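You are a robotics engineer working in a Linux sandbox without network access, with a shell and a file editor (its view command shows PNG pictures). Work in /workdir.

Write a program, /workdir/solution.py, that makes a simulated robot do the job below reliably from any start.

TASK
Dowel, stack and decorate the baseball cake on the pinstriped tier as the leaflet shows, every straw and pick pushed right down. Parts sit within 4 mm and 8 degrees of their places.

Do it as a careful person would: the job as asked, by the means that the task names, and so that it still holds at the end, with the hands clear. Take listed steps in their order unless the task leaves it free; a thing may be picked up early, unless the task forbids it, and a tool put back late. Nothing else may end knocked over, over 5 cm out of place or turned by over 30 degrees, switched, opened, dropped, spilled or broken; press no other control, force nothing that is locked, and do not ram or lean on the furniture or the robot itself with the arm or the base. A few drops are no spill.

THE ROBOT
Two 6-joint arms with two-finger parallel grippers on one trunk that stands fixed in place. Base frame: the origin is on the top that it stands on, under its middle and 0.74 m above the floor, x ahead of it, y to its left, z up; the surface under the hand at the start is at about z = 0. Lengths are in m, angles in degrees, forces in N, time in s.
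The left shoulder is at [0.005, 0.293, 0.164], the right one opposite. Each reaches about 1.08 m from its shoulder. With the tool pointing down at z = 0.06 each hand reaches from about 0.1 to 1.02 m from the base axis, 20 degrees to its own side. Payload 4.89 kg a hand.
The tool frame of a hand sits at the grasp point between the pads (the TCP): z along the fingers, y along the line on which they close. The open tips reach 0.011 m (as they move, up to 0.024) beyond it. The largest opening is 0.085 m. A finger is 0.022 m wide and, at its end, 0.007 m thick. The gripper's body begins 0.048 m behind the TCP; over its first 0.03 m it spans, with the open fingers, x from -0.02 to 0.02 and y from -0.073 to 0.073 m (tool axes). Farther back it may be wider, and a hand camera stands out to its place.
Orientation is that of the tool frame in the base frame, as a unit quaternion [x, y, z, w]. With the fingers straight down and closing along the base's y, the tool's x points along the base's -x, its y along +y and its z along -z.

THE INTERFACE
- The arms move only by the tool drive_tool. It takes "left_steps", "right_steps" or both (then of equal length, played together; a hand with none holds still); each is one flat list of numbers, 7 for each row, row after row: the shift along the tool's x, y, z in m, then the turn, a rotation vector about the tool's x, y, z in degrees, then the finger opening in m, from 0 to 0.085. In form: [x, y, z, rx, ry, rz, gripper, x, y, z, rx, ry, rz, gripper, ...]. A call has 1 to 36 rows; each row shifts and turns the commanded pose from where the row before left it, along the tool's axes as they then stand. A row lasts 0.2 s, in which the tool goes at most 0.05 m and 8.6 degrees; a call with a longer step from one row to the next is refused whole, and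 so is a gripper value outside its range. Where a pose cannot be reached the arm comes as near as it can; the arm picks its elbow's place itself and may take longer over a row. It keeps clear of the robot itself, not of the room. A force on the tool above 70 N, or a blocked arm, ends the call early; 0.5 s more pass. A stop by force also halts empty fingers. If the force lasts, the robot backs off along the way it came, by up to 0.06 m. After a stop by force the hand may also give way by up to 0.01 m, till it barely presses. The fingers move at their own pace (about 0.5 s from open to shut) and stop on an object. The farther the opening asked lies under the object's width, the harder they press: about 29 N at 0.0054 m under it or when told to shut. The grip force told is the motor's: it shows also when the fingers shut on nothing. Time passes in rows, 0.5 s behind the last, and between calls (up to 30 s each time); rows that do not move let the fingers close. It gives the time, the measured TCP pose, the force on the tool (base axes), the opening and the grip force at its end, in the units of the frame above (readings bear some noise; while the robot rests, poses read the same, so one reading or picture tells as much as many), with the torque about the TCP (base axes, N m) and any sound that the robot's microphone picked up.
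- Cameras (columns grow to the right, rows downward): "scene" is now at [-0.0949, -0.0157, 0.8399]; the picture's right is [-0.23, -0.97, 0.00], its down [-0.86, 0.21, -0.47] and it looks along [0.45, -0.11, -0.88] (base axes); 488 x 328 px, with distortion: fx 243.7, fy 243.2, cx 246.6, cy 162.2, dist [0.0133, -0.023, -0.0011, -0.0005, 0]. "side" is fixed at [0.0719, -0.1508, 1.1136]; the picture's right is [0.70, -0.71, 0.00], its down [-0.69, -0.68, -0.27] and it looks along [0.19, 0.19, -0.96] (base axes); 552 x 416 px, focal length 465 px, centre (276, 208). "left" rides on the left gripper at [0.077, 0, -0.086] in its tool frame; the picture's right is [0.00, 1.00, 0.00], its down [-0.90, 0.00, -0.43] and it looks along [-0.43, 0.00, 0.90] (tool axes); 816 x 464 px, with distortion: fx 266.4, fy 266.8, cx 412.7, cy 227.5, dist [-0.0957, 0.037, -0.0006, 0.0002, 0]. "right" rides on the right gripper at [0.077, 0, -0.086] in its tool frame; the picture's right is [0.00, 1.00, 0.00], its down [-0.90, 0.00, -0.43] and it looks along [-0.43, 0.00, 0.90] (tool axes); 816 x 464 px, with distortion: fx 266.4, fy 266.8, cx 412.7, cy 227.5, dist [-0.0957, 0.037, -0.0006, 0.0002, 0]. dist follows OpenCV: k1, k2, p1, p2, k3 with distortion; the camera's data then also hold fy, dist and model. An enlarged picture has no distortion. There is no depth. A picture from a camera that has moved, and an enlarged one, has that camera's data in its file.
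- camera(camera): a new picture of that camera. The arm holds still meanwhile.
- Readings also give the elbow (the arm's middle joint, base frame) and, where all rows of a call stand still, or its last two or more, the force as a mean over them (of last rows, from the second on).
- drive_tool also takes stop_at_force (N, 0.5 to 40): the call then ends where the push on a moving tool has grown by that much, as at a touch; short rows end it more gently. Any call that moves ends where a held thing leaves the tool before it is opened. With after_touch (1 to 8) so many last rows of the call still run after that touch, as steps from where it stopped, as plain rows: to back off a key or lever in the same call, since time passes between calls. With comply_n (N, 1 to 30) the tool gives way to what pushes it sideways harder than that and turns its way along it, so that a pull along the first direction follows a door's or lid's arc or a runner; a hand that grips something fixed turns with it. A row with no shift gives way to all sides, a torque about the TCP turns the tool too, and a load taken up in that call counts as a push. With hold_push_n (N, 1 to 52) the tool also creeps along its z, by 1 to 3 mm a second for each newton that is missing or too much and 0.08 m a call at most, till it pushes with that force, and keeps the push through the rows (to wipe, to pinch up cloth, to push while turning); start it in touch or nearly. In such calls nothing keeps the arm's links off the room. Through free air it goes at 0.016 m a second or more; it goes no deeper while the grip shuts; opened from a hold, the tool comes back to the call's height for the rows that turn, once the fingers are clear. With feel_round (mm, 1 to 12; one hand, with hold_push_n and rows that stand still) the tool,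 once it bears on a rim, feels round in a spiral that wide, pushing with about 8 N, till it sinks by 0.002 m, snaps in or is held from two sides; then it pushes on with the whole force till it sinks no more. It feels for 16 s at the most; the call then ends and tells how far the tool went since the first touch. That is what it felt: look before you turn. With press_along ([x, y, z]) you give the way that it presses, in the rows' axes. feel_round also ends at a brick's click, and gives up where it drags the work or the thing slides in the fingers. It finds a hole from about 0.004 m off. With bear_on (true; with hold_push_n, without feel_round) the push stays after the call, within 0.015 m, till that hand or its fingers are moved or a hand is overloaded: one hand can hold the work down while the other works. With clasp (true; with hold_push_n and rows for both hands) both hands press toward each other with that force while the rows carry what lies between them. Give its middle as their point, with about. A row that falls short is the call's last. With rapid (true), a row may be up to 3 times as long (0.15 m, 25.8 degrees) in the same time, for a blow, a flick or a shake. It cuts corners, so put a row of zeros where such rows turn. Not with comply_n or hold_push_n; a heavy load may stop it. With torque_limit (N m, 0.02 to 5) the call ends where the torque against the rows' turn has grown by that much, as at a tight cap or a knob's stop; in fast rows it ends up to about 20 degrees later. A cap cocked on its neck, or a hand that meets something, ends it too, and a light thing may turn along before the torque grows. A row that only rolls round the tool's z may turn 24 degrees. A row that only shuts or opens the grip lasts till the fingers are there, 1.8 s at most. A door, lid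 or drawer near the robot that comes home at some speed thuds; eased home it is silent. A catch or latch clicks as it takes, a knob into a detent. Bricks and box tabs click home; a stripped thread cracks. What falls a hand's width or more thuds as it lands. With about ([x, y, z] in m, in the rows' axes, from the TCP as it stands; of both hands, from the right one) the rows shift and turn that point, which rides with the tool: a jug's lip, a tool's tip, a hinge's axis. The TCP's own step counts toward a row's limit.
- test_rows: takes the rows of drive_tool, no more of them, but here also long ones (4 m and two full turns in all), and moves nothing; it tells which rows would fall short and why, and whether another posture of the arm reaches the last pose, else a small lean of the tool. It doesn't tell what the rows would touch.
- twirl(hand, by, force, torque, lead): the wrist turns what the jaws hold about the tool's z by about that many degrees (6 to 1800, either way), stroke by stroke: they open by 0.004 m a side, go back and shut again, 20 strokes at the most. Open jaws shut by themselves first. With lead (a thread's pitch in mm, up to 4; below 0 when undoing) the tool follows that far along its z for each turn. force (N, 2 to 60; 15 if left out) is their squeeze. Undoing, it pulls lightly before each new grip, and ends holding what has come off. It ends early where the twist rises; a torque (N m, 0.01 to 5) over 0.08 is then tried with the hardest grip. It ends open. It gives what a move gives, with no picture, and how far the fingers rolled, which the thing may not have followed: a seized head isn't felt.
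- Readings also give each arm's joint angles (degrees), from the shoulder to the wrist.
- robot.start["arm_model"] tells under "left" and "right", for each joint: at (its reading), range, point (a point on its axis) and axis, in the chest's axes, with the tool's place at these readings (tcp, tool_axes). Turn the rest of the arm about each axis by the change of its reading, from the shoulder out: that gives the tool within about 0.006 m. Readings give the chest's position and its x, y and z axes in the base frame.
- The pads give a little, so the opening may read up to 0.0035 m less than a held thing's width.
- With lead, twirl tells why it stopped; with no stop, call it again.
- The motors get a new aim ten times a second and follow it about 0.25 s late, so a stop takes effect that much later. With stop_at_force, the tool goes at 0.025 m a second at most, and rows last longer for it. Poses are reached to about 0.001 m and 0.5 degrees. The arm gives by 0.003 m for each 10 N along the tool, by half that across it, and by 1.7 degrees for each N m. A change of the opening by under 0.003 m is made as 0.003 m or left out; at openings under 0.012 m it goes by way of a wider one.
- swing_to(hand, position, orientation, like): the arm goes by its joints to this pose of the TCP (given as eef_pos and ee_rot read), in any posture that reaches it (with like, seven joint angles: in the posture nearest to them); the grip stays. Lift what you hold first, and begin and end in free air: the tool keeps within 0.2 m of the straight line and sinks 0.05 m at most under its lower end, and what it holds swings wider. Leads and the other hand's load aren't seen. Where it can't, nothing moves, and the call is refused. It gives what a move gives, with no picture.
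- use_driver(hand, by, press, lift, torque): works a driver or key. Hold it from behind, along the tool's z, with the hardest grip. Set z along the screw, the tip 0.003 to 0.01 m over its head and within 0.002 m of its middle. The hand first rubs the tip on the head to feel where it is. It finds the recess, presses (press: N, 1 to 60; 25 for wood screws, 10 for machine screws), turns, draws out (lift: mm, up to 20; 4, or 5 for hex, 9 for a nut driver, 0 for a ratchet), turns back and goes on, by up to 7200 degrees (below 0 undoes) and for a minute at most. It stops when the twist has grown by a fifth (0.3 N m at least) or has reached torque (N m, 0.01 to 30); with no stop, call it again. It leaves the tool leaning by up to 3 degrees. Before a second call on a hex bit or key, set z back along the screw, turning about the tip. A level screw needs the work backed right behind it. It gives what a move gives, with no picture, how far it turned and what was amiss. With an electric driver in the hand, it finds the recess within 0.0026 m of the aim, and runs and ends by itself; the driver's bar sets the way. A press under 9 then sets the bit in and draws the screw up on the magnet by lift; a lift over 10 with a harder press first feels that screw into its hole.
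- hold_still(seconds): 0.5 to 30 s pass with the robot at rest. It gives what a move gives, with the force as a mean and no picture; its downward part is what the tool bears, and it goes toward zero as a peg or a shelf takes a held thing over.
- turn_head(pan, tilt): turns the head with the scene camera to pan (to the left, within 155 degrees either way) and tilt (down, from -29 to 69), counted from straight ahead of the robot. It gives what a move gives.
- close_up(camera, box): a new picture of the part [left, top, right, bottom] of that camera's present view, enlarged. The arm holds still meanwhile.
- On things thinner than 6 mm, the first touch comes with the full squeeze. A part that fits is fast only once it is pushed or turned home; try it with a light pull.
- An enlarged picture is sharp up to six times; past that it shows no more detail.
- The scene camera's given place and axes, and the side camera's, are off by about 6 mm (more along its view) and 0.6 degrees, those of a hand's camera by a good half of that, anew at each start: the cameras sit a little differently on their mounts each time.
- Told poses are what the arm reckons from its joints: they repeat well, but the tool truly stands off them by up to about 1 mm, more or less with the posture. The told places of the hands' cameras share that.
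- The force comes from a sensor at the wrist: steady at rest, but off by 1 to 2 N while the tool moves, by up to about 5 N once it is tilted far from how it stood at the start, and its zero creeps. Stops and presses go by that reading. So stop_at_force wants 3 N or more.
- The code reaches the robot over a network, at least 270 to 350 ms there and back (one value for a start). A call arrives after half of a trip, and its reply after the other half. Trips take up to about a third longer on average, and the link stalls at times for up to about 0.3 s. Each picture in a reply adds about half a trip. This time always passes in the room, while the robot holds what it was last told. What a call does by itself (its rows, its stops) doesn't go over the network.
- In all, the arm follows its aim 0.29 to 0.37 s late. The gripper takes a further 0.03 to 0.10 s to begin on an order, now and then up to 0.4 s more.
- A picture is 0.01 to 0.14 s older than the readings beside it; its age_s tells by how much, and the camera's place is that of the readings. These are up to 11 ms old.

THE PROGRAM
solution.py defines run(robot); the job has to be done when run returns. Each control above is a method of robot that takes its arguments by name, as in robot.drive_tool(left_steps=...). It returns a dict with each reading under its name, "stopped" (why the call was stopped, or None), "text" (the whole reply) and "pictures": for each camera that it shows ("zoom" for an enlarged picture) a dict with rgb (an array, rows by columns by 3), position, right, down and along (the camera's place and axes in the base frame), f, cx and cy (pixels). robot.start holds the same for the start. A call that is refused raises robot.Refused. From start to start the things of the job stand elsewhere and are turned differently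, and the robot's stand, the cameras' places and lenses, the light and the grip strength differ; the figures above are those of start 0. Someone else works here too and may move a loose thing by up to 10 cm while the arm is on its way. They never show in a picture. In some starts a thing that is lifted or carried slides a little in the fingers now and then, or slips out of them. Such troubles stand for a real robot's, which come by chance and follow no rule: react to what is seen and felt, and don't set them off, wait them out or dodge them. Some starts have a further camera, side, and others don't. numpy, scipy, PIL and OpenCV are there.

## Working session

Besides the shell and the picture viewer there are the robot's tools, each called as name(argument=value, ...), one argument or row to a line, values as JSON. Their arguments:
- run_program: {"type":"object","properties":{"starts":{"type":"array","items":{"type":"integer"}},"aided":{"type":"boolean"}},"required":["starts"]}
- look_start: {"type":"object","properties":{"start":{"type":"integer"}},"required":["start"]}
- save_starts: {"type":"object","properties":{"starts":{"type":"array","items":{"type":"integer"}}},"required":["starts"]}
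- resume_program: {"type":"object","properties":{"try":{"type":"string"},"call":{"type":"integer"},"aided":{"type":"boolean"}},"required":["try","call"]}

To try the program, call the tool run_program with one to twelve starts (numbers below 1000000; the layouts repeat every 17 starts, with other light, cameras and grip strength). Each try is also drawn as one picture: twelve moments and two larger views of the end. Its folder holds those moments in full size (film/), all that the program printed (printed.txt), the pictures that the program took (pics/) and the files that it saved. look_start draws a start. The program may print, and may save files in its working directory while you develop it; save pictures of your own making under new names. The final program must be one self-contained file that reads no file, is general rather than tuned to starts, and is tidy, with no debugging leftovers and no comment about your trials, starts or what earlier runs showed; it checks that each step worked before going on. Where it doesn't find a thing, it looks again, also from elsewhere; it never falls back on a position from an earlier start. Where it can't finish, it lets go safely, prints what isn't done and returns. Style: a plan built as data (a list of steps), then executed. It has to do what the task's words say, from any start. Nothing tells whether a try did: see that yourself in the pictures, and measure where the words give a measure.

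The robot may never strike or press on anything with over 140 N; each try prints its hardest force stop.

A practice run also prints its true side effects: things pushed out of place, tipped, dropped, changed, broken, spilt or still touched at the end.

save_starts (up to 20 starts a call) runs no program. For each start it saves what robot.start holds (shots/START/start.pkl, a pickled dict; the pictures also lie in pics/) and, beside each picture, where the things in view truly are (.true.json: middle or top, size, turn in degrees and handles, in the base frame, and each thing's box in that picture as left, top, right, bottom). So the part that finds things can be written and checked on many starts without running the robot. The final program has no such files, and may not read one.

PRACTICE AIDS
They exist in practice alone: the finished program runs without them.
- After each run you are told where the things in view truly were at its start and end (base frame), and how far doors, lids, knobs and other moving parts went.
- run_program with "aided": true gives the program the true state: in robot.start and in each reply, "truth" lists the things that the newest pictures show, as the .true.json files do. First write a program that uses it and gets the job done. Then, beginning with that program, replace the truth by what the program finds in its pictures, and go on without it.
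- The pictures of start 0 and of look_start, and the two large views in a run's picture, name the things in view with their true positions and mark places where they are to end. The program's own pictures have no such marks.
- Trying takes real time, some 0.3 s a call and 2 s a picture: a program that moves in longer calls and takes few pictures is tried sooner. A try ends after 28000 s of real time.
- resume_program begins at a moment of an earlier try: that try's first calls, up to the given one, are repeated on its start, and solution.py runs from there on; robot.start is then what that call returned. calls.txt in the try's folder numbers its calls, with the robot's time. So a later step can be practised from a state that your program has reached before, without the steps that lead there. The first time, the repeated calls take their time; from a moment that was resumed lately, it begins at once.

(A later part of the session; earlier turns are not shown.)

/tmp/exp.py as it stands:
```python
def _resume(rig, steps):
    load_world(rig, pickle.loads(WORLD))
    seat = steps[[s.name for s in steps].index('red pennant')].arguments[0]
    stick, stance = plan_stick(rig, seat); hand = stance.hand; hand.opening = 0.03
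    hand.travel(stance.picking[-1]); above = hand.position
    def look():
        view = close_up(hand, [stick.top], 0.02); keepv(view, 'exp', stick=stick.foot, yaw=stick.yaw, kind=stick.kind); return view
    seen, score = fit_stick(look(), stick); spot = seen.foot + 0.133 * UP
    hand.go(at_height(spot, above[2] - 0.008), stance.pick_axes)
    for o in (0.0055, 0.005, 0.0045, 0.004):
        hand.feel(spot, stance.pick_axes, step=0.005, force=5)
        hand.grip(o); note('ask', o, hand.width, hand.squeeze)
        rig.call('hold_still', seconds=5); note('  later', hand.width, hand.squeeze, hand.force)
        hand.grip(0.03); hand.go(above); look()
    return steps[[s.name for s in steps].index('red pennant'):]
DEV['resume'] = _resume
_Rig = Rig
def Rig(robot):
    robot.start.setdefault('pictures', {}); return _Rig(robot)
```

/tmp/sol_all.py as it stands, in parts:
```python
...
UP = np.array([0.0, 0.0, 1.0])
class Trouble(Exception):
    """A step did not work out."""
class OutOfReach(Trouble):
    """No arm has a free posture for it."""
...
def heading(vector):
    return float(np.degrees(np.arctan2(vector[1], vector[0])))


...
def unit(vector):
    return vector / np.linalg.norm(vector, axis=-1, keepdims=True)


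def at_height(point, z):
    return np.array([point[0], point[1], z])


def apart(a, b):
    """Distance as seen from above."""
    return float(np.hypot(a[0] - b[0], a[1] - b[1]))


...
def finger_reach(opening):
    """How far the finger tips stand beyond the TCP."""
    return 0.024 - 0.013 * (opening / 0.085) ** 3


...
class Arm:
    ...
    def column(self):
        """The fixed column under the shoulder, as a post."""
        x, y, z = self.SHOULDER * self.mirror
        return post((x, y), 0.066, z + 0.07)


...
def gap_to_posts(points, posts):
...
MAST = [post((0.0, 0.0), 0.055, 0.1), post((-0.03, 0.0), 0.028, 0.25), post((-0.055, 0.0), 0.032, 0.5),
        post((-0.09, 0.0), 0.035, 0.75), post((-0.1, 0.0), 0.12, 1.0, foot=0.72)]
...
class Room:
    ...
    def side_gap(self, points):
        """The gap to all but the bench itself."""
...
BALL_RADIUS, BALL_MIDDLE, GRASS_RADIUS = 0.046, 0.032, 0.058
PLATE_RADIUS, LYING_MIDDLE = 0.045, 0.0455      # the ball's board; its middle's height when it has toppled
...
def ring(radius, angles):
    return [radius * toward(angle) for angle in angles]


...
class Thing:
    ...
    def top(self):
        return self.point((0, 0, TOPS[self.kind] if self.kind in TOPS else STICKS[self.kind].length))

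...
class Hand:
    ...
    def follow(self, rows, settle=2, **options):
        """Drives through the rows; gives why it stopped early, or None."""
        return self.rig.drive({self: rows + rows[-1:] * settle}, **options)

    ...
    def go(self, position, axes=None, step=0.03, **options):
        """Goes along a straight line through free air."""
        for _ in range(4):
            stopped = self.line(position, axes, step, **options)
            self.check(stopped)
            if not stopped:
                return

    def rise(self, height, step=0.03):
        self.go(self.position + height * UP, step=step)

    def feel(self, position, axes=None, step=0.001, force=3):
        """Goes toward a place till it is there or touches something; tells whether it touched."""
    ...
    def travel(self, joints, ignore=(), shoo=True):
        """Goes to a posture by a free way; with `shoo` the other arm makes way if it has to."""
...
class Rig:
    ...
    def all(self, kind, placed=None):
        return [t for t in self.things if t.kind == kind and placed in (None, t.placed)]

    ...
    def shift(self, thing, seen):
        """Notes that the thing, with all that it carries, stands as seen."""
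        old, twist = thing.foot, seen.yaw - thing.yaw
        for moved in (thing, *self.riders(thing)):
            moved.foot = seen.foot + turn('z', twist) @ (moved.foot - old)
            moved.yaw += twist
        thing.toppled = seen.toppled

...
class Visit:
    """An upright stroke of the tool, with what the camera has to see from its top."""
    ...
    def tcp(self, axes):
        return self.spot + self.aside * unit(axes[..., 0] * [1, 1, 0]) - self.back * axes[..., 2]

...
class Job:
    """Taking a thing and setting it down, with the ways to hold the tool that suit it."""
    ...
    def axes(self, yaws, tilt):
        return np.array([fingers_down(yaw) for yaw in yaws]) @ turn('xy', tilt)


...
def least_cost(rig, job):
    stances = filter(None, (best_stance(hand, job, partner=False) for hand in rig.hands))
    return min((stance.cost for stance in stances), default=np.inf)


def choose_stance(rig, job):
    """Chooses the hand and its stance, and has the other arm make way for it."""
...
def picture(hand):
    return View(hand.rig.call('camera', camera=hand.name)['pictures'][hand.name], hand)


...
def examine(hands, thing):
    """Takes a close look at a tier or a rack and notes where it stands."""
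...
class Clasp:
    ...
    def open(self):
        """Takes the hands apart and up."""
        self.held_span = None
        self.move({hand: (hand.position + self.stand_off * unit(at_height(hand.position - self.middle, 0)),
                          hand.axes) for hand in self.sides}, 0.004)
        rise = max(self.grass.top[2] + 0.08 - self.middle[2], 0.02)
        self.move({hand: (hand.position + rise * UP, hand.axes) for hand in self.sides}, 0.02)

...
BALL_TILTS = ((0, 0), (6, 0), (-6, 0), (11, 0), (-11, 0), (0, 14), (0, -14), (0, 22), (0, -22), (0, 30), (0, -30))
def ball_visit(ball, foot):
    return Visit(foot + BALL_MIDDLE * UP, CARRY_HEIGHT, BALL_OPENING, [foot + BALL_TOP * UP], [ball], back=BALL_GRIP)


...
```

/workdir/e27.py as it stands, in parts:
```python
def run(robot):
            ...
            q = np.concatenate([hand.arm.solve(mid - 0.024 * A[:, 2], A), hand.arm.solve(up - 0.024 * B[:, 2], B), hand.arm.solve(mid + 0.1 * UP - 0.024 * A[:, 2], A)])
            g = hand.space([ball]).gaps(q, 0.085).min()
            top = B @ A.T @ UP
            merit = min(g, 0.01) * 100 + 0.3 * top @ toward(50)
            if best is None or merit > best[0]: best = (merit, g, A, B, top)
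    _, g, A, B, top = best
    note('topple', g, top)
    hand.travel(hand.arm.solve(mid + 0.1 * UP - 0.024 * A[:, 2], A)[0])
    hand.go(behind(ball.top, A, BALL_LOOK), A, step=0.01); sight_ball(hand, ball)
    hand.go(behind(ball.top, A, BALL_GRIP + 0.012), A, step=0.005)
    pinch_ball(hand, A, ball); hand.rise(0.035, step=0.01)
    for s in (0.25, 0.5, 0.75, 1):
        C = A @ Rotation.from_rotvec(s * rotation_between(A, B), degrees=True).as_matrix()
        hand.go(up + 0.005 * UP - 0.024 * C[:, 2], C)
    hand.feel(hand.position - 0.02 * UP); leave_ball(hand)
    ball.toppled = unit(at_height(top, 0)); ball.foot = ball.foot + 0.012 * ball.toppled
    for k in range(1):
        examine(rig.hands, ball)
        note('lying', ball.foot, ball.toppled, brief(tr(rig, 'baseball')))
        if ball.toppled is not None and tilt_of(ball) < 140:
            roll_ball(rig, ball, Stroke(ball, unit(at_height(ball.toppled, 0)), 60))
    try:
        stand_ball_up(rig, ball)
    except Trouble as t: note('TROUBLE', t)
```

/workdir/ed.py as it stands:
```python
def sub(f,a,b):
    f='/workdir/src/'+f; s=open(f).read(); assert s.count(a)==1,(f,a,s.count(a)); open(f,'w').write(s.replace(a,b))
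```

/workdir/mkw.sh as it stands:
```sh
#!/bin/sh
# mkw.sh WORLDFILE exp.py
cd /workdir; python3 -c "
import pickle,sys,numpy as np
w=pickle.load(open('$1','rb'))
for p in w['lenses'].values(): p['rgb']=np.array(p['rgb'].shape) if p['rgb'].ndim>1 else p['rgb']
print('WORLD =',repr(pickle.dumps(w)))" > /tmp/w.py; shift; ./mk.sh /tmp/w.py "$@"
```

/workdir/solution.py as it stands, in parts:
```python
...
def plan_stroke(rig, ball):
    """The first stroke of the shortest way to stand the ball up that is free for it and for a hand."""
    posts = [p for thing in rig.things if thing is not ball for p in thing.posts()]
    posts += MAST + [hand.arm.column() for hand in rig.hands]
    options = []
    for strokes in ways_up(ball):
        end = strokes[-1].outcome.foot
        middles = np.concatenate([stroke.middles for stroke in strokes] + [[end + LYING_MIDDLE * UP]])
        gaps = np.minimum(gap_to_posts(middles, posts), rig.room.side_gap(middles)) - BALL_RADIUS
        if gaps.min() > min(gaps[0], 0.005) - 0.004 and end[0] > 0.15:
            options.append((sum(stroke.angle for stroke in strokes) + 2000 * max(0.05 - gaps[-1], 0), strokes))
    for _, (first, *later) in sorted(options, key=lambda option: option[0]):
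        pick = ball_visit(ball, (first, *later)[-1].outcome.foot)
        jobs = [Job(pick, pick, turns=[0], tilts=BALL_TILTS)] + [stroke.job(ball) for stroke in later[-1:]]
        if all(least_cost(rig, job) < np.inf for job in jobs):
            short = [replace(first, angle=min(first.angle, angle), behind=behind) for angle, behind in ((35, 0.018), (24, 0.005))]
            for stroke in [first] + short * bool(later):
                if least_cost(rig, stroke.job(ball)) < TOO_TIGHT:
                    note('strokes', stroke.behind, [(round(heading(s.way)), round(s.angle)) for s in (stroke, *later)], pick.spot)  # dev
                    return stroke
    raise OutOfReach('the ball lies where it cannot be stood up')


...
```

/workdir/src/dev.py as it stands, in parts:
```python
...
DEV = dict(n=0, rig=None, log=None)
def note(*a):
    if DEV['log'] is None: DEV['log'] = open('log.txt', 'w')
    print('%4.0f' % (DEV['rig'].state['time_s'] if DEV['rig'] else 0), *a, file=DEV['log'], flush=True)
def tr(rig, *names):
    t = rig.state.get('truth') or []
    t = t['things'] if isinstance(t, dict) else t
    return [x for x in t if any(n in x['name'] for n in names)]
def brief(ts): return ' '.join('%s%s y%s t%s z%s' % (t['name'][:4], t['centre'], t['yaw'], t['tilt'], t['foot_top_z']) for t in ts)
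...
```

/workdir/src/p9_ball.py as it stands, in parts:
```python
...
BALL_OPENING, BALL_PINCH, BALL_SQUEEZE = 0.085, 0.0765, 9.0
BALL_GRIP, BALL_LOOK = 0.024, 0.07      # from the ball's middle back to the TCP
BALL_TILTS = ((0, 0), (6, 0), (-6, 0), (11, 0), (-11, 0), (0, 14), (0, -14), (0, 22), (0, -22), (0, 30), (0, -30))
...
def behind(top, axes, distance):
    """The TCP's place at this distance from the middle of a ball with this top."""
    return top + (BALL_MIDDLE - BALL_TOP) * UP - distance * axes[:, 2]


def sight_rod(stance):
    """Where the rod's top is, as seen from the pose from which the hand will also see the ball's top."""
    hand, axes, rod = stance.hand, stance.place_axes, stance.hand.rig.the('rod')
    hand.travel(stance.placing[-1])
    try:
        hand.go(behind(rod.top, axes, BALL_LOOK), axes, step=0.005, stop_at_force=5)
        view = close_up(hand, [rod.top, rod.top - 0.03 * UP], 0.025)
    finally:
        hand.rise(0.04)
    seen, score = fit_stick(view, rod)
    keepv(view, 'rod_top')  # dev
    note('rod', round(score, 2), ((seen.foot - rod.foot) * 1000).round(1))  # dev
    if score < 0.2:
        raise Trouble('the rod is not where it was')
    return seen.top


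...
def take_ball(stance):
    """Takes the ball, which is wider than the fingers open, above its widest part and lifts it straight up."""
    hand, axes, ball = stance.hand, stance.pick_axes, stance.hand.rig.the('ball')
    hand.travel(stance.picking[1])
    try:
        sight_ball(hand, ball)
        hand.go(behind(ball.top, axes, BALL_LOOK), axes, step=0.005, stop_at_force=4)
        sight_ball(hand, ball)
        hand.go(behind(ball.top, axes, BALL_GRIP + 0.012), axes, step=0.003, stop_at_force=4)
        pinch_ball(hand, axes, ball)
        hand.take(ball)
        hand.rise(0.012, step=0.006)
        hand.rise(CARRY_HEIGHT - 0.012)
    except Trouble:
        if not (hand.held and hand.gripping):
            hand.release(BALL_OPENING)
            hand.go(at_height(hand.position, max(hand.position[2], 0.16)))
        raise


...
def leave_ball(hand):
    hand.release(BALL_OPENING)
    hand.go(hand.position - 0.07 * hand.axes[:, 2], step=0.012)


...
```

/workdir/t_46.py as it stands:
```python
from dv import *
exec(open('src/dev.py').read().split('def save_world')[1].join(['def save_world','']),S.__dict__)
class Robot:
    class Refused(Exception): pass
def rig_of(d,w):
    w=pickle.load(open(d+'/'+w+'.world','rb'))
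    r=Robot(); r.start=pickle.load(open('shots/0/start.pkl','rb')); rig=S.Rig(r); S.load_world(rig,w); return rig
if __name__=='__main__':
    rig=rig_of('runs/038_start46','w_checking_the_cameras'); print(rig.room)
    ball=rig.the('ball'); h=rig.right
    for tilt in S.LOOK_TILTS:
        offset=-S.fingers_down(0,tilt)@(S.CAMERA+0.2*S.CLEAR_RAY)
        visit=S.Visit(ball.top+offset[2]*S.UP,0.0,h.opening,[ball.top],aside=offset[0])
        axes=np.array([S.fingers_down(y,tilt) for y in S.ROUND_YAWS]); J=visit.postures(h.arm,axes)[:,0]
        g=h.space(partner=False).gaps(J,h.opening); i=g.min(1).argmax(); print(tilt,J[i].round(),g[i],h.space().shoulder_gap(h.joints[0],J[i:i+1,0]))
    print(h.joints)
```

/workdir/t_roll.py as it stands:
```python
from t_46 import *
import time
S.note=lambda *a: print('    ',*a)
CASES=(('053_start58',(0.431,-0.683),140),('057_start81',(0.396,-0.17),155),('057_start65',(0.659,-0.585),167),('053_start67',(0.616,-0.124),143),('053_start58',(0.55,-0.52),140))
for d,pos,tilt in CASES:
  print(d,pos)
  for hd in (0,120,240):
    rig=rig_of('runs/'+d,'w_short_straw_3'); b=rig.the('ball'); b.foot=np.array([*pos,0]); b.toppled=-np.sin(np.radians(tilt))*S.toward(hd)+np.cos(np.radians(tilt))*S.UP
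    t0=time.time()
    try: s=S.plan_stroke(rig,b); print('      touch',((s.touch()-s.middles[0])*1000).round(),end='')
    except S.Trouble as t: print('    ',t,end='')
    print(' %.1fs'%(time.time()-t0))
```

```bash
cd /workdir; python3 - <<'E'
from ed import sub
f='p9_ball.py'
sub(f,"hand.go(hand.position - 0.07 * hand.axes[:, 2], step=0.012)","hand.rise(0.07, step=0.012)")
sub(f,"BALL_GRIP, BALL_LOOK = 0.024, 0.07      # from the ball's middle back to the TCP","BALL_GRIP, BALL_LOOK = 0.024, 0.046     # from the ball's middle back to the TCP; from there up, for a look")
sub(f,"behind(rod.top, axes, BALL_LOOK)","behind(rod.top, axes, BALL_GRIP) + BALL_LOOK * UP")
sub(f,"behind(ball.top, axes, BALL_LOOK)","behind(ball.top, axes, BALL_GRIP) + BALL_LOOK * UP")
E
sed -i 's/behind(ball.top, A, BALL_LOOK)/behind(ball.top, A, BALL_GRIP) + BALL_LOOK * UP/' e27.py
./mkw.sh runs/053_start58/w_short_straw_3.world e27.py
```

```text
(no output)
```

resume_program(
  try="053_start58",
  call=232,
  aided=true,
)

```text
start 58: the program ran to its end; ended at 893 s after 83 calls; force stops 0; side effects: none; picture: runs/061_start58/film.png
truly, at the start (base frame, m): pinstriped tier middle [0.352, -0.223, 0.054], turned -90.0 degrees; grass tier middle [0.442, 0.009, 0.031], turned -87.0 degrees; baseball tier middle [0.517, -0.555, 0.039], turned -144.0 degrees; long dowel straw middle [0.238, -0.054, 0.067], turned 86.0 degrees; long dowel straw middle [0.291, 0.034, 0.067], turned 86.0 degrees; long dowel straw middle [0.288, -0.011, 0.067], turned 86.0 degrees; long dowel straw middle [0.284, -0.057, 0.067], turned 86.0 degrees; short dowel straw middle [0.249, 0.084, 0.049], turned 86.0 degrees; short dowel straw middle [0.245, 0.038, 0.049], turned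 86.0 degrees; short dowel straw middle [0.242, -0.008, 0.049], turned 86.0 degrees; centre rod middle [0.295, 0.08, 0.099], turned 86.0 degrees; bat candle middle [0.331, -0.486, 0.063], turned 95.0 degrees; bat candle middle [0.335, -0.532, 0.063], turned 95.0 degrees; bat candle middle [0.339, -0.578, 0.063], turned 95.0 degrees; bat candle middle [0.343, -0.624, 0.063], turned 95.0 degrees; bat candle middle [0.381, -0.528, 0.063], turned 95.0 degrees
truly, at the end (base frame, m): pinstriped tier middle [0.352, -0.223, 0.054], turned -90.0 degrees; grass tier middle [0.352, -0.222, 0.138], turned -91.0 degrees; baseball tier middle [0.588, -0.532, 0.041], turned 33.0 degrees; short dowel straw middle [0.383, -0.223, 0.14], turned 123.0 degrees; centre rod middle [0.351, -0.223, 0.106], turned 66.0 degrees; bat candle middle [0.331, -0.486, 0.063], turned 95.0 degrees; bat candle middle [0.343, -0.624, 0.063], turned 95.0 degrees; bat candle middle [0.381, -0.528, 0.063], turned 95.0 degrees; pennant middle [0.375, -0.454, 0.072], turned 95.0 degrees; pennant middle [0.392, -0.648, 0.072], turned -85.0 degrees; topper holder middle [0.36, -0.553, 0.02], turned -85.0 degrees
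```

```bash
cd /workdir; cut -c1-200 runs/061_start58/log.txt
```

```text
 594 topple 0.007086993679404258 [0.9077 0.3304 0.2588]
 604 ball [0.  0.4 0. ]
 622 pinch [  0.7   0.  -27.7] 0.08 16.5
 647 measure ball 0.19 [14. 10.]
 647 lying 0.14 0.0 [ 0.4783 -0.5595  0.0455] [-0.3738 -0.1622 -0.9132]
 647 lying 0.38 0.08 [ 0.5865 -0.5258  0.0455] [-0.249   0.0799 -0.9652]
 647 lying 0.28 -0.1 [ 0.1988 -0.3976  0.0455] [-0.7082  0.4775 -0.52  ]
 647 lying 0.25 -0.01 [ 0.3497 -0.4316  0.0455] [-0.7813 -0.0393 -0.6229]
 661 measure ball 0.27 [ 8. -4.]
 661 lying 0.48 0.0 [ 0.5874 -0.525   0.0455] [-0.2292  0.1152 -0.9665]
 661 lying [ 0.5874 -0.525   0.    ] [-0.2292  0.1152 -0.9665] base[0.585, -0.525, 0.039] y22.0 t168 z[-0.013, 0.092]
 666 measure ball 0.27 [ 8. -4.]
 666 lying 0.48 -0.0 [ 0.5877 -0.5252  0.0455] [-0.223  0.106 -0.969]
 666 ball [ 0.5877 -0.5252  0.    ] (166, -25) base[0.585, -0.525, 0.039] y22.0 t168 z[-0.013, 0.092]
 666 strokes 0.033 [(130, 49), (130, 49), (125, 57)] [ 0.4919 -0.4001  0.032 ]
 666 stance right 0.0 0
 681 touch [-0.   0.3  1. ] [0.4 0.2 0. ]
 689 rolled None [ -0.2   0.3 -10.4] [0.6 0.2 1.5]
 694 measure ball 0.11 [-24. -24.]
 694 lying 0.64 0.08 [ 0.5687 -0.5059  0.0455] [ 0.2664 -0.3668 -0.8913]
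 694 ball [ 0.5687 -0.5059  0.    ] (153, 126) base[0.568, -0.508, 0.04] y24.0 t154 z[-0.019, 0.099]
 694 strokes 0.033 [(126, 29), (126, 29), (126, 57)] [ 0.4946 -0.404   0.032 ]
 694 stance right 0.0 0
 709 touch [-0.4 -0.8 -2.3] [ 0.1 -0.1  0.1]
 718 rolled None [  0.6  -1.3 -28.6] [-0.1  0.3  2.3]
 722 measure ball 0.02 [-20. -24.]
 722 lying 0.64 0.03 [ 0.5659 -0.5052  0.0455] [ 0.1805 -0.3626 -0.9143]
 722 ball [ 0.5659 -0.5052  0.    ] (156, 116) base[0.568, -0.508, 0.04] y24.0 t154 z[-0.019, 0.099]
 722 strokes 0.033 [(116, 31), (116, 31), (116, 57)] [ 0.5087 -0.3902  0.032 ]
 722 stance right 0.0 0
 737 touch [ 0.2 -1.   1. ] [ 0.1 -0.1  0.5]
 746 rolled None [  0.2  -0.1 -27.8] [ 0.5 -0.4  1.4]
 750 measure ball 0.08 [-4. 24.]
 750 lying 0.65 0.05 [ 0.5696 -0.5059  0.0455] [ 0.2865 -0.3606 -0.8876]
 750 ball [ 0.5696 -0.5059  0.    ] (153, 128) base[0.568, -0.508, 0.04] y23.0 t154 z[-0.019, 0.099]
 750 strokes 0.033 [(128, 29), (128, 29), (128, 57)] [ 0.4914 -0.4075  0.032 ]
 750 stance right 0.0 0
 766 touch [ 0.3 -1.  -2.8] [ 0.5 -0.4  0.5]
 774 rolled None [ 0.8 -2.1 -4.2] [ 0.  -0.3  4.8]
 780 measure ball 0.2 [ 14. -10.]
 780 lying 0.47 0.2 [ 0.5536 -0.4896  0.0455] [ 0.492  -0.6146 -0.6166]
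 780 ball [ 0.5536 -0.4896  0.    ] (128, 129) base[0.556, -0.493, 0.041] y33.0 t128 z[-0.026, 0.109]
 780 strokes 0.033 [(129, 33), (129, 57)] [ 0.4873 -0.4068  0.032 ]
 780 stance right 0.0 0
 796 touch [ 0.4 -0.7 -0.4] [0.2 0.3 0.2]
 804 rolled None [-0.8 -1.2 -3.8] [0.8 0.7 2.1]
 810 measure ball -0.0 [-24.  24.]
 810 lying 0.44 0.0 [ 0.5643 -0.5025  0.0455] [ 0.0302  0.0627 -0.9976]
 810 ball [ 0.5643 -0.5025  0.    ] (176, -116) base[0.564, -0.504, 0.039] y28.0 t179 z[-0.001, 0.08]
 810 strokes 0.033 [(-52, 42), (-52, 42), (-56, 57)] [ 0.6499 -0.6206  0.032 ]
 810 stance right 0.0 0
 825 touch [ 0.3  0.5 -1.5] [-0.1  0.2  1.3]
 833 rolled None [  0.1   0.2 -12.4] [-0.2 -0.2  1.5]
 838 measure ball 0.3 [ 2. -2.]
 838 lying 0.51 0.04 [ 0.579  -0.5213  0.0455] [-0.2975  0.3077 -0.9038]
 838 ball [ 0.579  -0.5213  0.    ] (155, -46) base[0.576, -0.518, 0.04] y29.0 t154 z[-0.02, 0.099]
 838 strokes 0.033 [(-72, 31), (-72, 31), (-61, 57)] [ 0.6331 -0.6377  0.032 ]
 838 stance right 0.0 0
 854 touch [ 0.7  0.  -1.3] [ 0.4 -0.1  0.1]
 862 rolled None [ -0.3   0.1 -29.6] [ 0.1 -0.1  1.1]
 867 measure ball 0.29 [ 0. 14.]
 867 lying 0.54 0.05 [ 0.5795 -0.5205  0.0455] [-0.2791  0.3091 -0.9091]
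 867 ball [ 0.5795 -0.5205  0.    ] (155, -48) base[0.576, -0.518, 0.04] y29.0 t154 z[-0.019, 0.099]
 867 strokes 0.033 [(-48, 30), (-48, 30), (-48, 57)] [ 0.6651 -0.6154  0.032 ]
 867 stance right 0.0 0
 882 touch [ 0.3 -0.7 -1. ] [ 0.3 -0.1  0. ]
 891 rolled None [ 0.9  1.  -3.8] [-0.7 -0.1  3.4]
 893 TROUBLE the ball does not stand up
```

```bash
cd /workdir; cat > src/p9a_roll.py <<'E'


# ---------------------------------------------------------------- standing a fallen ball up

ROLL_OPENING, ROLL_PUSH, ROLL_RISE, TIP_HALF = 0.002, 4.0, 0.06, 0.009
LEANING, TIPPED = 138, 42       # tilts of the ball: at which it still rests on its dome, and from which it rights itself


def tilt_of(top):
    return np.degrees(np.arccos(top[2]))


@dataclass
class Stroke:
    """The shut finger tips rest on the toppled ball and roll it one way."""
    ball: Thing
    way: np.ndarray
    angle: float

    def __post_init__(self):
        angles = np.radians(np.linspace(0, self.angle, int(self.angle / 1.8) + 2))
        self.turns, self.step = Rotation.from_rotvec(np.outer(angles, np.cross(UP, self.way))), angles[1]
        tops = self.turns.apply(self.ball.toppled)
        heights = np.maximum(LYING_MIDDLE, BALL_MIDDLE * tops[:, 2] + PLATE_RADIUS * np.hypot(*tops[:, :2].T))
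        advance = (np.cumsum(heights) - heights[0]) * self.step
        self.middles = self.ball.foot + np.outer(advance, self.way) + np.outer(heights, UP)
        self.outcome = replace(self.ball, foot=at_height(self.middles[-1], 0), toppled=tops[-1])

    def job(self, ball):
        first, *_, last = self.track()
        return Job(*(Visit(tip, ROLL_RISE, ROLL_OPENING, [], [ball], back=finger_reach(0)) for tip in (first, last)),
                   turns=[0])


class Rocking(Stroke):
    """Rolls the ball by the middle of its board, which stays uppermost."""

    def track(self):
        tops = self.turns.apply(self.ball.toppled)
        return self.middles - BALL_MIDDLE * tops + np.outer(TIP_HALF * np.tan(np.arccos(-tops[:, 2])), UP)


class Righting(Stroke):
    """Rolls the ball by its dome, from behind its board, onto the board's rim and over that."""

    def __post_init__(self):
        super().__post_init__()
        self.outcome = replace(self.ball, foot=self.outcome.foot + 0.033 * self.way, toppled=None)

    def track(self):
        rim = PLATE_RADIUS * self.ball.toppled[2] - BALL_MIDDLE * self.ball.toppled @ self.way
        tip, tips = self.middles[0] + min(rim - 0.016, -0.036) * self.way, []
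        for middle in self.middles:
            overhang = max(apart(tip, middle) - TIP_HALF, 0)
            tips.append(at_height(tip, middle[2] + np.sqrt(BALL_RADIUS ** 2 - overhang ** 2)))
            tip = tip + tips[-1][2] * self.step * self.way
        return np.array(tips)


def righting(ball):
    return Righting(ball, -unit(at_height(ball.toppled, 0)), tilt_of(ball.toppled) - TIPPED)


def ways_up(ball):
    """Lists of strokes that stand the ball up: at once, or after leaning its board one way or another."""
    if tilt_of(ball.toppled) < 160:
        yield [righting(ball)]
    board = -ball.toppled
    for facing in ring(1.0, heading(board) + np.arange(0, 360, 15)):
        goal = np.sin(np.radians(LEANING)) * facing - np.cos(np.radians(LEANING)) * UP
        way = unit(at_height(goal - board, 0) + 1e-6 * facing)
        axis = np.cross(UP, way)
        angle = np.degrees(np.arctan2(np.cross(board, goal) @ axis, board @ goal - (board @ axis) ** 2))
        if angle > 15:
            rocking = Rocking(ball, way, angle)
            yield [rocking, righting(rocking.outcome)]


def plan_stroke(rig, ball):
    """The first stroke of the shortest way to stand the ball up that is free for it and for a hand."""
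    posts = [p for thing in rig.things if thing is not ball for p in thing.posts()]
    posts += MAST + [hand.arm.column() for hand in rig.hands]
    options = []
    for strokes in ways_up(ball):
        end = strokes[-1].outcome.foot
        middles = np.concatenate([stroke.middles for stroke in strokes] + [[end + LYING_MIDDLE * UP]])
        gaps = np.minimum(gap_to_posts(middles, posts), rig.room.side_gap(middles)) - BALL_RADIUS
        if gaps.min() > min(gaps[0], 0.005) - 0.004 and end[0] > 0.15:
            options.append((len(strokes) * (100 + strokes[0].angle / 4 + 2000 * max(0.05 - gaps[-1], 0)), strokes))
    for _, strokes in sorted(options, key=lambda option: option[0]):
        pick = ball_visit(ball, strokes[-1].outcome.foot)
        jobs = [stroke.job(ball) for stroke in strokes] + [Job(pick, pick, turns=[0], tilts=BALL_TILTS)]
        if all(least_cost(rig, job) < np.inf for job in jobs):
            note('strokes', [(round(heading(s.way)), round(s.angle)) for s in strokes], pick.spot)  # dev
            return strokes[0]
    raise OutOfReach('the ball lies where it cannot be stood up')


def roll_ball(rig, ball, stroke):
    stance, track = choose_stance(rig, stroke.job(ball)), stroke.track()
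    hand, axes, start = stance.hand, stance.pick_axes, stance.job.pick.tcp(stance.pick_axes)
    hand.opening = ROLL_OPENING
    hand.travel(stance.picking[-1])
    if hand.feel(start + 0.014 * UP, axes, step=0.005) or hand.feel(start - 0.012 * UP, axes, step=0.0008):
        note('touch', ((hand.position - start) * 1000).round(1), hand.force)  # dev
        rows = [(hand.position + tip - track[0], axes, ROLL_OPENING) for tip in track]
        if DEV.get('watch'):  # dev
            rows = rows[:1] * 6 + rows  # dev
            for k in [0] + list(range(7, len(rows), 12)):  # dev
                part = rows[k:k + 12] if k else rows[:7]  # dev
                off = hand.position - rows[max(k - 1, 0)][0]  # dev
                hand.follow([(p + off, a, o) for p, a, o in part], settle=0, hold_push_n=ROLL_PUSH); picture(hand)  # dev
                note('  part', round(stroke.angle * min(1, (k + len(part) - 7) / (len(rows) - 7))), ((hand.position - part[-1][0]) * 1000).round(1), hand.force, brief(tr(rig, 'baseball')))  # dev
        else:  # dev
          hand.follow(rows[:1] * 6 + rows, settle=1, hold_push_n=ROLL_PUSH)
        note('rolled', ((hand.position - stance.job.place.tcp(axes)) * 1000).round(1), hand.force)  # dev
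        rig.shift(ball, stroke.outcome)
    hand.rise(ROLL_RISE, step=0.01)


def stand_ball_up(rig, ball):
    """Takes a close look at the ball; if it has toppled, rolls it back onto its board."""
    for _ in range(6):
        examine(rig.hands, ball)
        note('ball', ball.foot, ball.toppled is not None and (round(tilt_of(ball.toppled)), round(heading(-ball.toppled))), brief(tr(rig, 'baseball')))  # dev
        if ball.toppled is None:
            return
        roll_ball(rig, ball, plan_stroke(rig, ball))
    raise Trouble('the ball does not stand up')
E
python3 - <<'E'
s=open('e27.py').read()
a=s.index("    ball.toppled = unit(")
s=s[:a]+'''    ball.toppled = -UP; ball.foot = np.array([0.585, -0.525, 0]); DEV['watch'] = True
    try:
        stand_ball_up(rig, ball)
    except Trouble as t: note('TROUBLE', t)
'''
open('e27.py','w').write(s.replace('+ 330','+ 260'))
E
sed -i 's/print(.      touch.*end=..)/print("      ",type(s).__name__,((s.track()[[0,-1]]-s.middles[[0,-1]])*1000).round().tolist(),end="")/' t_roll.py; timeout 500 python3 t_roll.py
./mkw.sh runs/053_start58/w_short_straw_3.world e27.py
```

```text
053_start58 (0.431, -0.683)
     the ball lies where it cannot be stood up 0.3s
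     the ball lies where it cannot be stood up 2.0s
     the ball lies where it cannot be stood up 1.4s
057_start81 (0.396, -0.17)
     strokes [(-99, 39), (-60, 96)] [ 0.449 -0.301  0.032]
       Rocking [[14.0, 0.0, 33.0], [11.0, -19.0, 32.0]] 0.4s
     strokes [(-69, 67), (-75, 96)] [ 0.445 -0.331  0.032]
       Rocking [[-7.0, 12.0, 33.0], [6.0, -21.0, 32.0]] 0.6s
     strokes [(-36, 32), (-75, 96)] [ 0.446 -0.296  0.032]
       Rocking [[-7.0, -12.0, 33.0], [6.0, -21.0, 32.0]] 0.4s
057_start65 (0.659, -0.585)
     strokes [(122, 48), (105, 96)] [ 0.609 -0.441  0.032]
       Rocking [[7.0, 0.0, 33.0], [-6.0, 21.0, 32.0]] 0.9s
     strokes [(120, 29), (120, 96)] [ 0.59  -0.465  0.032]
       Rocking [[-4.0, 6.0, 33.0], [-11.0, 19.0, 32.0]] 1.0s
     strokes [(131, 45), (150, 96)] [ 0.536 -0.501  0.032]
       Rocking [[-4.0, -6.0, 33.0], [-19.0, 11.0, 32.0]] 0.6s
053_start67 (0.616, -0.124)
     strokes [(-124, 53), (-75, 96)] [ 0.622 -0.271  0.032]
       Rocking [[19.0, 0.0, 32.0], [6.0, -21.0, 32.0]] 0.8s
     the ball lies where it cannot be stood up 2.3s
     the ball lies where it cannot be stood up 2.6s
053_start58 (0.55, -0.52)
     strokes [(0, 98)] [ 0.667 -0.52   0.032]
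       Righting [[-36.0, 0.0, 37.0], [38.0, 0.0, 36.0]] 0.2s
     strokes [(120, 98)] [ 0.492 -0.419  0.032]
       Righting [[18.0, -31.0, 37.0], [-19.0, 33.0, 36.0]] 0.4s
     strokes [(-120, 98)] [ 0.492 -0.621  0.032]
       Righting [[18.0, 31.0, 37.0], [-19.0, -33.0, 36.0]] 0.4s
```

resume_program(
  try="053_start58",
  call=232,
  aided=true,
)

```text
start 58: the program crashed; ended at 854 s after 102 calls; force stops 0; side effects: tier ball is still touched; picture: runs/062_start58/film.png
truly, at the start (base frame, m): pinstriped tier middle [0.352, -0.223, 0.054], turned -90.0 degrees; grass tier middle [0.442, 0.009, 0.031], turned -87.0 degrees; baseball tier middle [0.517, -0.555, 0.039], turned -144.0 degrees; long dowel straw middle [0.238, -0.054, 0.067], turned 86.0 degrees; long dowel straw middle [0.291, 0.034, 0.067], turned 86.0 degrees; long dowel straw middle [0.288, -0.011, 0.067], turned 86.0 degrees; long dowel straw middle [0.284, -0.057, 0.067], turned 86.0 degrees; short dowel straw middle [0.249, 0.084, 0.049], turned 86.0 degrees; short dowel straw middle [0.245, 0.038, 0.049], turned 86.0 degrees; short dowel straw middle [0.242, -0.008, 0.049], turned 86.0 degrees; centre rod middle [0.295, 0.08, 0.099], turned 86.0 degrees; bat candle middle [0.331, -0.486, 0.063], turned 95.0 degrees; bat candle middle [0.335, -0.532, 0.063], turned 95.0 degrees; bat candle middle [0.339, -0.578, 0.063], turned 95.0 degrees; bat candle middle [0.343, -0.624, 0.063], turned 95.0 degrees; bat candle middle [0.381, -0.528, 0.063], turned 95.0 degrees
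truly, at the end (base frame, m): pinstriped tier middle [0.352, -0.223, 0.054], turned -90.0 degrees; grass tier middle [0.352, -0.222, 0.138], turned -91.0 degrees; baseball tier middle [0.564, -0.513, 0.039], turned 11.0 degrees; short dowel straw middle [0.383, -0.223, 0.14], turned 123.0 degrees; centre rod middle [0.351, -0.223, 0.106], turned 66.0 degrees; bat candle middle [0.331, -0.486, 0.063], turned 95.0 degrees; pennant middle [0.375, -0.454, 0.072], turned 95.0 degrees; pennant middle [0.392, -0.648, 0.072], turned -85.0 degrees; topper holder middle [0.36, -0.553, 0.02], turned -85.0 degrees; cake leaflet middle [0.632, -0.07, 0.133], turned -90.0 degrees
Traceback (most recent call last):
  File "solution.py", line 2862, in run
    stand_ball_up(rig, ball)
    ~~~~~~~~~~~~~^^^^^^^^^^^
  File "solution.py", line 2619, in stand_ball_up
    roll_ball(rig, ball, plan_stroke(rig, ball))
    ~~~~~~~~~^^^^^^^^^^^^^^^^^^^^^^^^^^^^^^^^^^^
  File "solution.py", line 2603, in roll_ball
    hand.follow([(p + off, a, o) for p, a, o in part], settle=0, hold_push_n=ROLL_PUSH); picture(hand)  # dev
    ~~~~~~~~~~~^^^^^^^^^^^^^^^^^^^^^^^^^^^^^^^^^^^^^^^^^^^^^^^^^^^^^^^^^^^^^^^^^^^^^^^^
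  File "solution.py", line 520, in follow
    return self.rig.drive({self: rows + rows[-1:] * settle}, **options)
           ~~~~~~~~~~~~~~^^^^^^^^^^^^^^^^^^^^^^^^^^^^^^^^^^^^^^^^^^^^^^
  File "solution.py", line 645, in drive
    stopped = self.call('drive_tool', **chunk, **options)['stopped']
              ~~~~~~~~~^^^^^^^^^^^^^^^^^^^^^^^^^^^^^^^^^^
  File "solution.py", line 630, in call
    assert self.state['time_s'] < DEV.get('limit', 2400), 'time limit'  # dev
           ^^^^^^^^^^^^^^^^^^^^^^^^^^^^^^^^^^^^^^^^^^^^^
AssertionError: time limit
```

```bash
cd /workdir; grep -v "lying\|measure" runs/062_start58/log.txt | cut -c1-150
```

```text
 594 topple 0.007086993679404258 [0.9077 0.3304 0.2588]
 604 ball [0.1 0.4 0. ]
 622 pinch [  0.6   0.5 -25.7] 0.0804 15.8
 647 ball [ 0.5396 -0.54    0.    ] (94, 48) base[0.534, -0.547, 0.044] y1.0 t108 z[-0.021, 0.108]
 647 strokes [(48, 52)] [ 0.5938 -0.4803  0.032 ]
 647 stance right 0.0 0
 657 touch [ 0.3 -0.3 15.3] [0.2 0.2 0.9]
 659   part 0 [-0.2  0.1 -2.8] [-0.3 -0.1  2.8] base[0.534, -0.547, 0.042] y1.0 t108 z[-0.023, 0.107]
 663   part 21 [  0.1   0.5 -13.1] [ 0.2 -0.7  1.6] base[0.546, -0.54, 0.041] y15.0 t128 z[-0.027, 0.108]
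 667   part 42 [  0.5  -0.3 -21. ] [0.5 0.  0.7] base[0.557, -0.531, 0.04] y21.0 t148 z[-0.022, 0.101]
 670   part 52 [  0.   -0.7 -24.3] [0.3 0.1 0.6] base[0.563, -0.526, 0.039] y23.0 t159 z[-0.014, 0.093]
 670 rolled [ 0.3 -1.  -9.1] [0.3 0.1 0.6]
 683 ball [ 0.5657 -0.5368  0.    ] (155, -125) base[0.566, -0.535, 0.04] y17.0 t154 z[-0.024, 0.103]
 683 strokes [(-125, 113)] [ 0.4915 -0.642   0.032 ]
 683 stance right 1.4 16
 700 touch [ 0.  -0.4 -1. ] [0.8 0.3 0.3]
 702   part 0 [-0.3 -0.7 -1.7] [0.6 1.  3. ] base[0.566, -0.535, 0.039] y17.0 t154 z[-0.025, 0.103]
 706   part 22 [-0.2 -2.1 -3. ] [0.3 1.4 3.1] base[0.557, -0.548, 0.04] y7.0 t131 z[-0.035, 0.115]
 710   part 43 [-0.7 -1.8 -2.5] [0.2 0.7 3.1] base[0.548, -0.56, 0.042] y-11.0 t109 z[-0.032, 0.116]
 714   part 65 [-0.6  0.   0.3] [0.9 1.  3.8] base[0.538, -0.573, 0.044] y-40.0 t88 z[-0.022, 0.11]
 718   part 86 [-1.  -0.2 -3.4] [0.5 0.5 0.4] base[0.532, -0.58, 0.046] y-37.0 t89 z[-0.02, 0.112]
 722   part 108 [-1.2 -0.5 -5.4] [0.2 0.7 0.3] base[0.606, -0.477, 0.046] y-32.0 t92 z[-0.021, 0.112]
 724   part 113 [-1.9 -1.2 -8.7] [0.3 0.8 0.6] base[0.574, -0.523, 0.039] y21.0 t169 z[-0.011, 0.09]
 724 rolled [-1.9 -1.6 -9.7] [0.3 0.8 0.6]
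 745 ball [ 0.5681 -0.5182  0.    ] (169, 93) base[0.568, -0.52, 0.039] y20.0 t167 z[-0.011, 0.089]
 745 strokes [(134, 33), (123, 96)] [ 0.4866 -0.4029  0.032 ]
 745 stance right 0.0 0
 760 touch [0.6 0.2 0. ] [ 0.4 -0.1  0.8]
 762   part 0 [-0.  -0.4 -1.5] [-0.1 -0.5  2.4] base[0.568, -0.52, 0.038] y20.0 t168 z[-0.012, 0.088]
 766   part 21 [-0.1 -0.2 -3.3] [ 0.5 -0.2  3.1] base[0.559, -0.511, 0.039] y21.0 t150 z[-0.022, 0.101]
 769   part 33 [-0.1 -0.6 -5.3] [0.5 0.1 0.2] base[0.555, -0.506, 0.04] y22.0 t141 z[-0.025, 0.105]
 769 rolled [ 0.4 -0.4 -5.3] [0.5 0.1 0.2]
 775 ball [ 0.555 -0.502  0.   ] (141, 121) base[0.555, -0.506, 0.04] y22.0 t141 z[-0.025, 0.105]
 775 strokes [(121, 99)] [ 0.4943 -0.4011  0.032 ]
 775 stance right 0.0 0
 791 touch [ 0.2 -0.4 -3. ] [0.4 0.1 0.5]
 794   part 0 [-0.2 -0.1 -2.8] [ 0.6 -0.5  2.5] base[0.555, -0.505, 0.04] y22.0 t140 z[-0.025, 0.105]
 798   part 21 [ 0.1  0.  -3.5] [ 1.4 -1.2  5.5] base[0.548, -0.493, 0.041] y25.0 t120 z[-0.027, 0.108]
 802   part 42 [-0.1 -0.  -1.4] [ 1.2 -0.2  5.2] base[0.539, -0.478, 0.043] y29.0 t96 z[-0.016, 0.102]
 806   part 64 [-1.5 -0.7 -5. ] [ 0.3 -0.3  1.7] base[0.531, -0.466, 0.045] y31.0 t88 z[-0.012, 0.101]
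 810   part 85 [-1.3 -1.  -9.7] [ 0.3 -0.9  1.9] base[0.524, -0.455, 0.051] y33.0 t77 z[-0.012, 0.113]
 813   part 99 [-1.4 -1.2 -7.8] [0.6 0.3 2.4] base[0.517, -0.443, 0.057] y35.0 t61 z[-0.01, 0.124]
 813 rolled [ -1.1  -1.6 -10.9] [0.6 0.3 2.4]
 829 ball [ 0.5882 -0.5323  0.    ] (154, -26) base[0.585, -0.532, 0.04] y17.0 t154 z[-0.024, 0.103]
 829 strokes [(136, 66), (124, 96)] [ 0.4865 -0.4     0.032 ]
 829 stance right 0.0 0
 843 touch [-0.  -0.6  1.6] [ 0.2 -0.4  0.6]
 846   part 0 [ 0.1  0.5 -2.1] [0.1 0.1 2.1] base[0.584, -0.532, 0.039] y17.0 t155 z[-0.024, 0.102]
 850   part 21 [ 0.5  0.3 -3. ] [0.5 0.  2.7] base[0.574, -0.522, 0.038] y13.0 t169 z[-0.011, 0.088]
```

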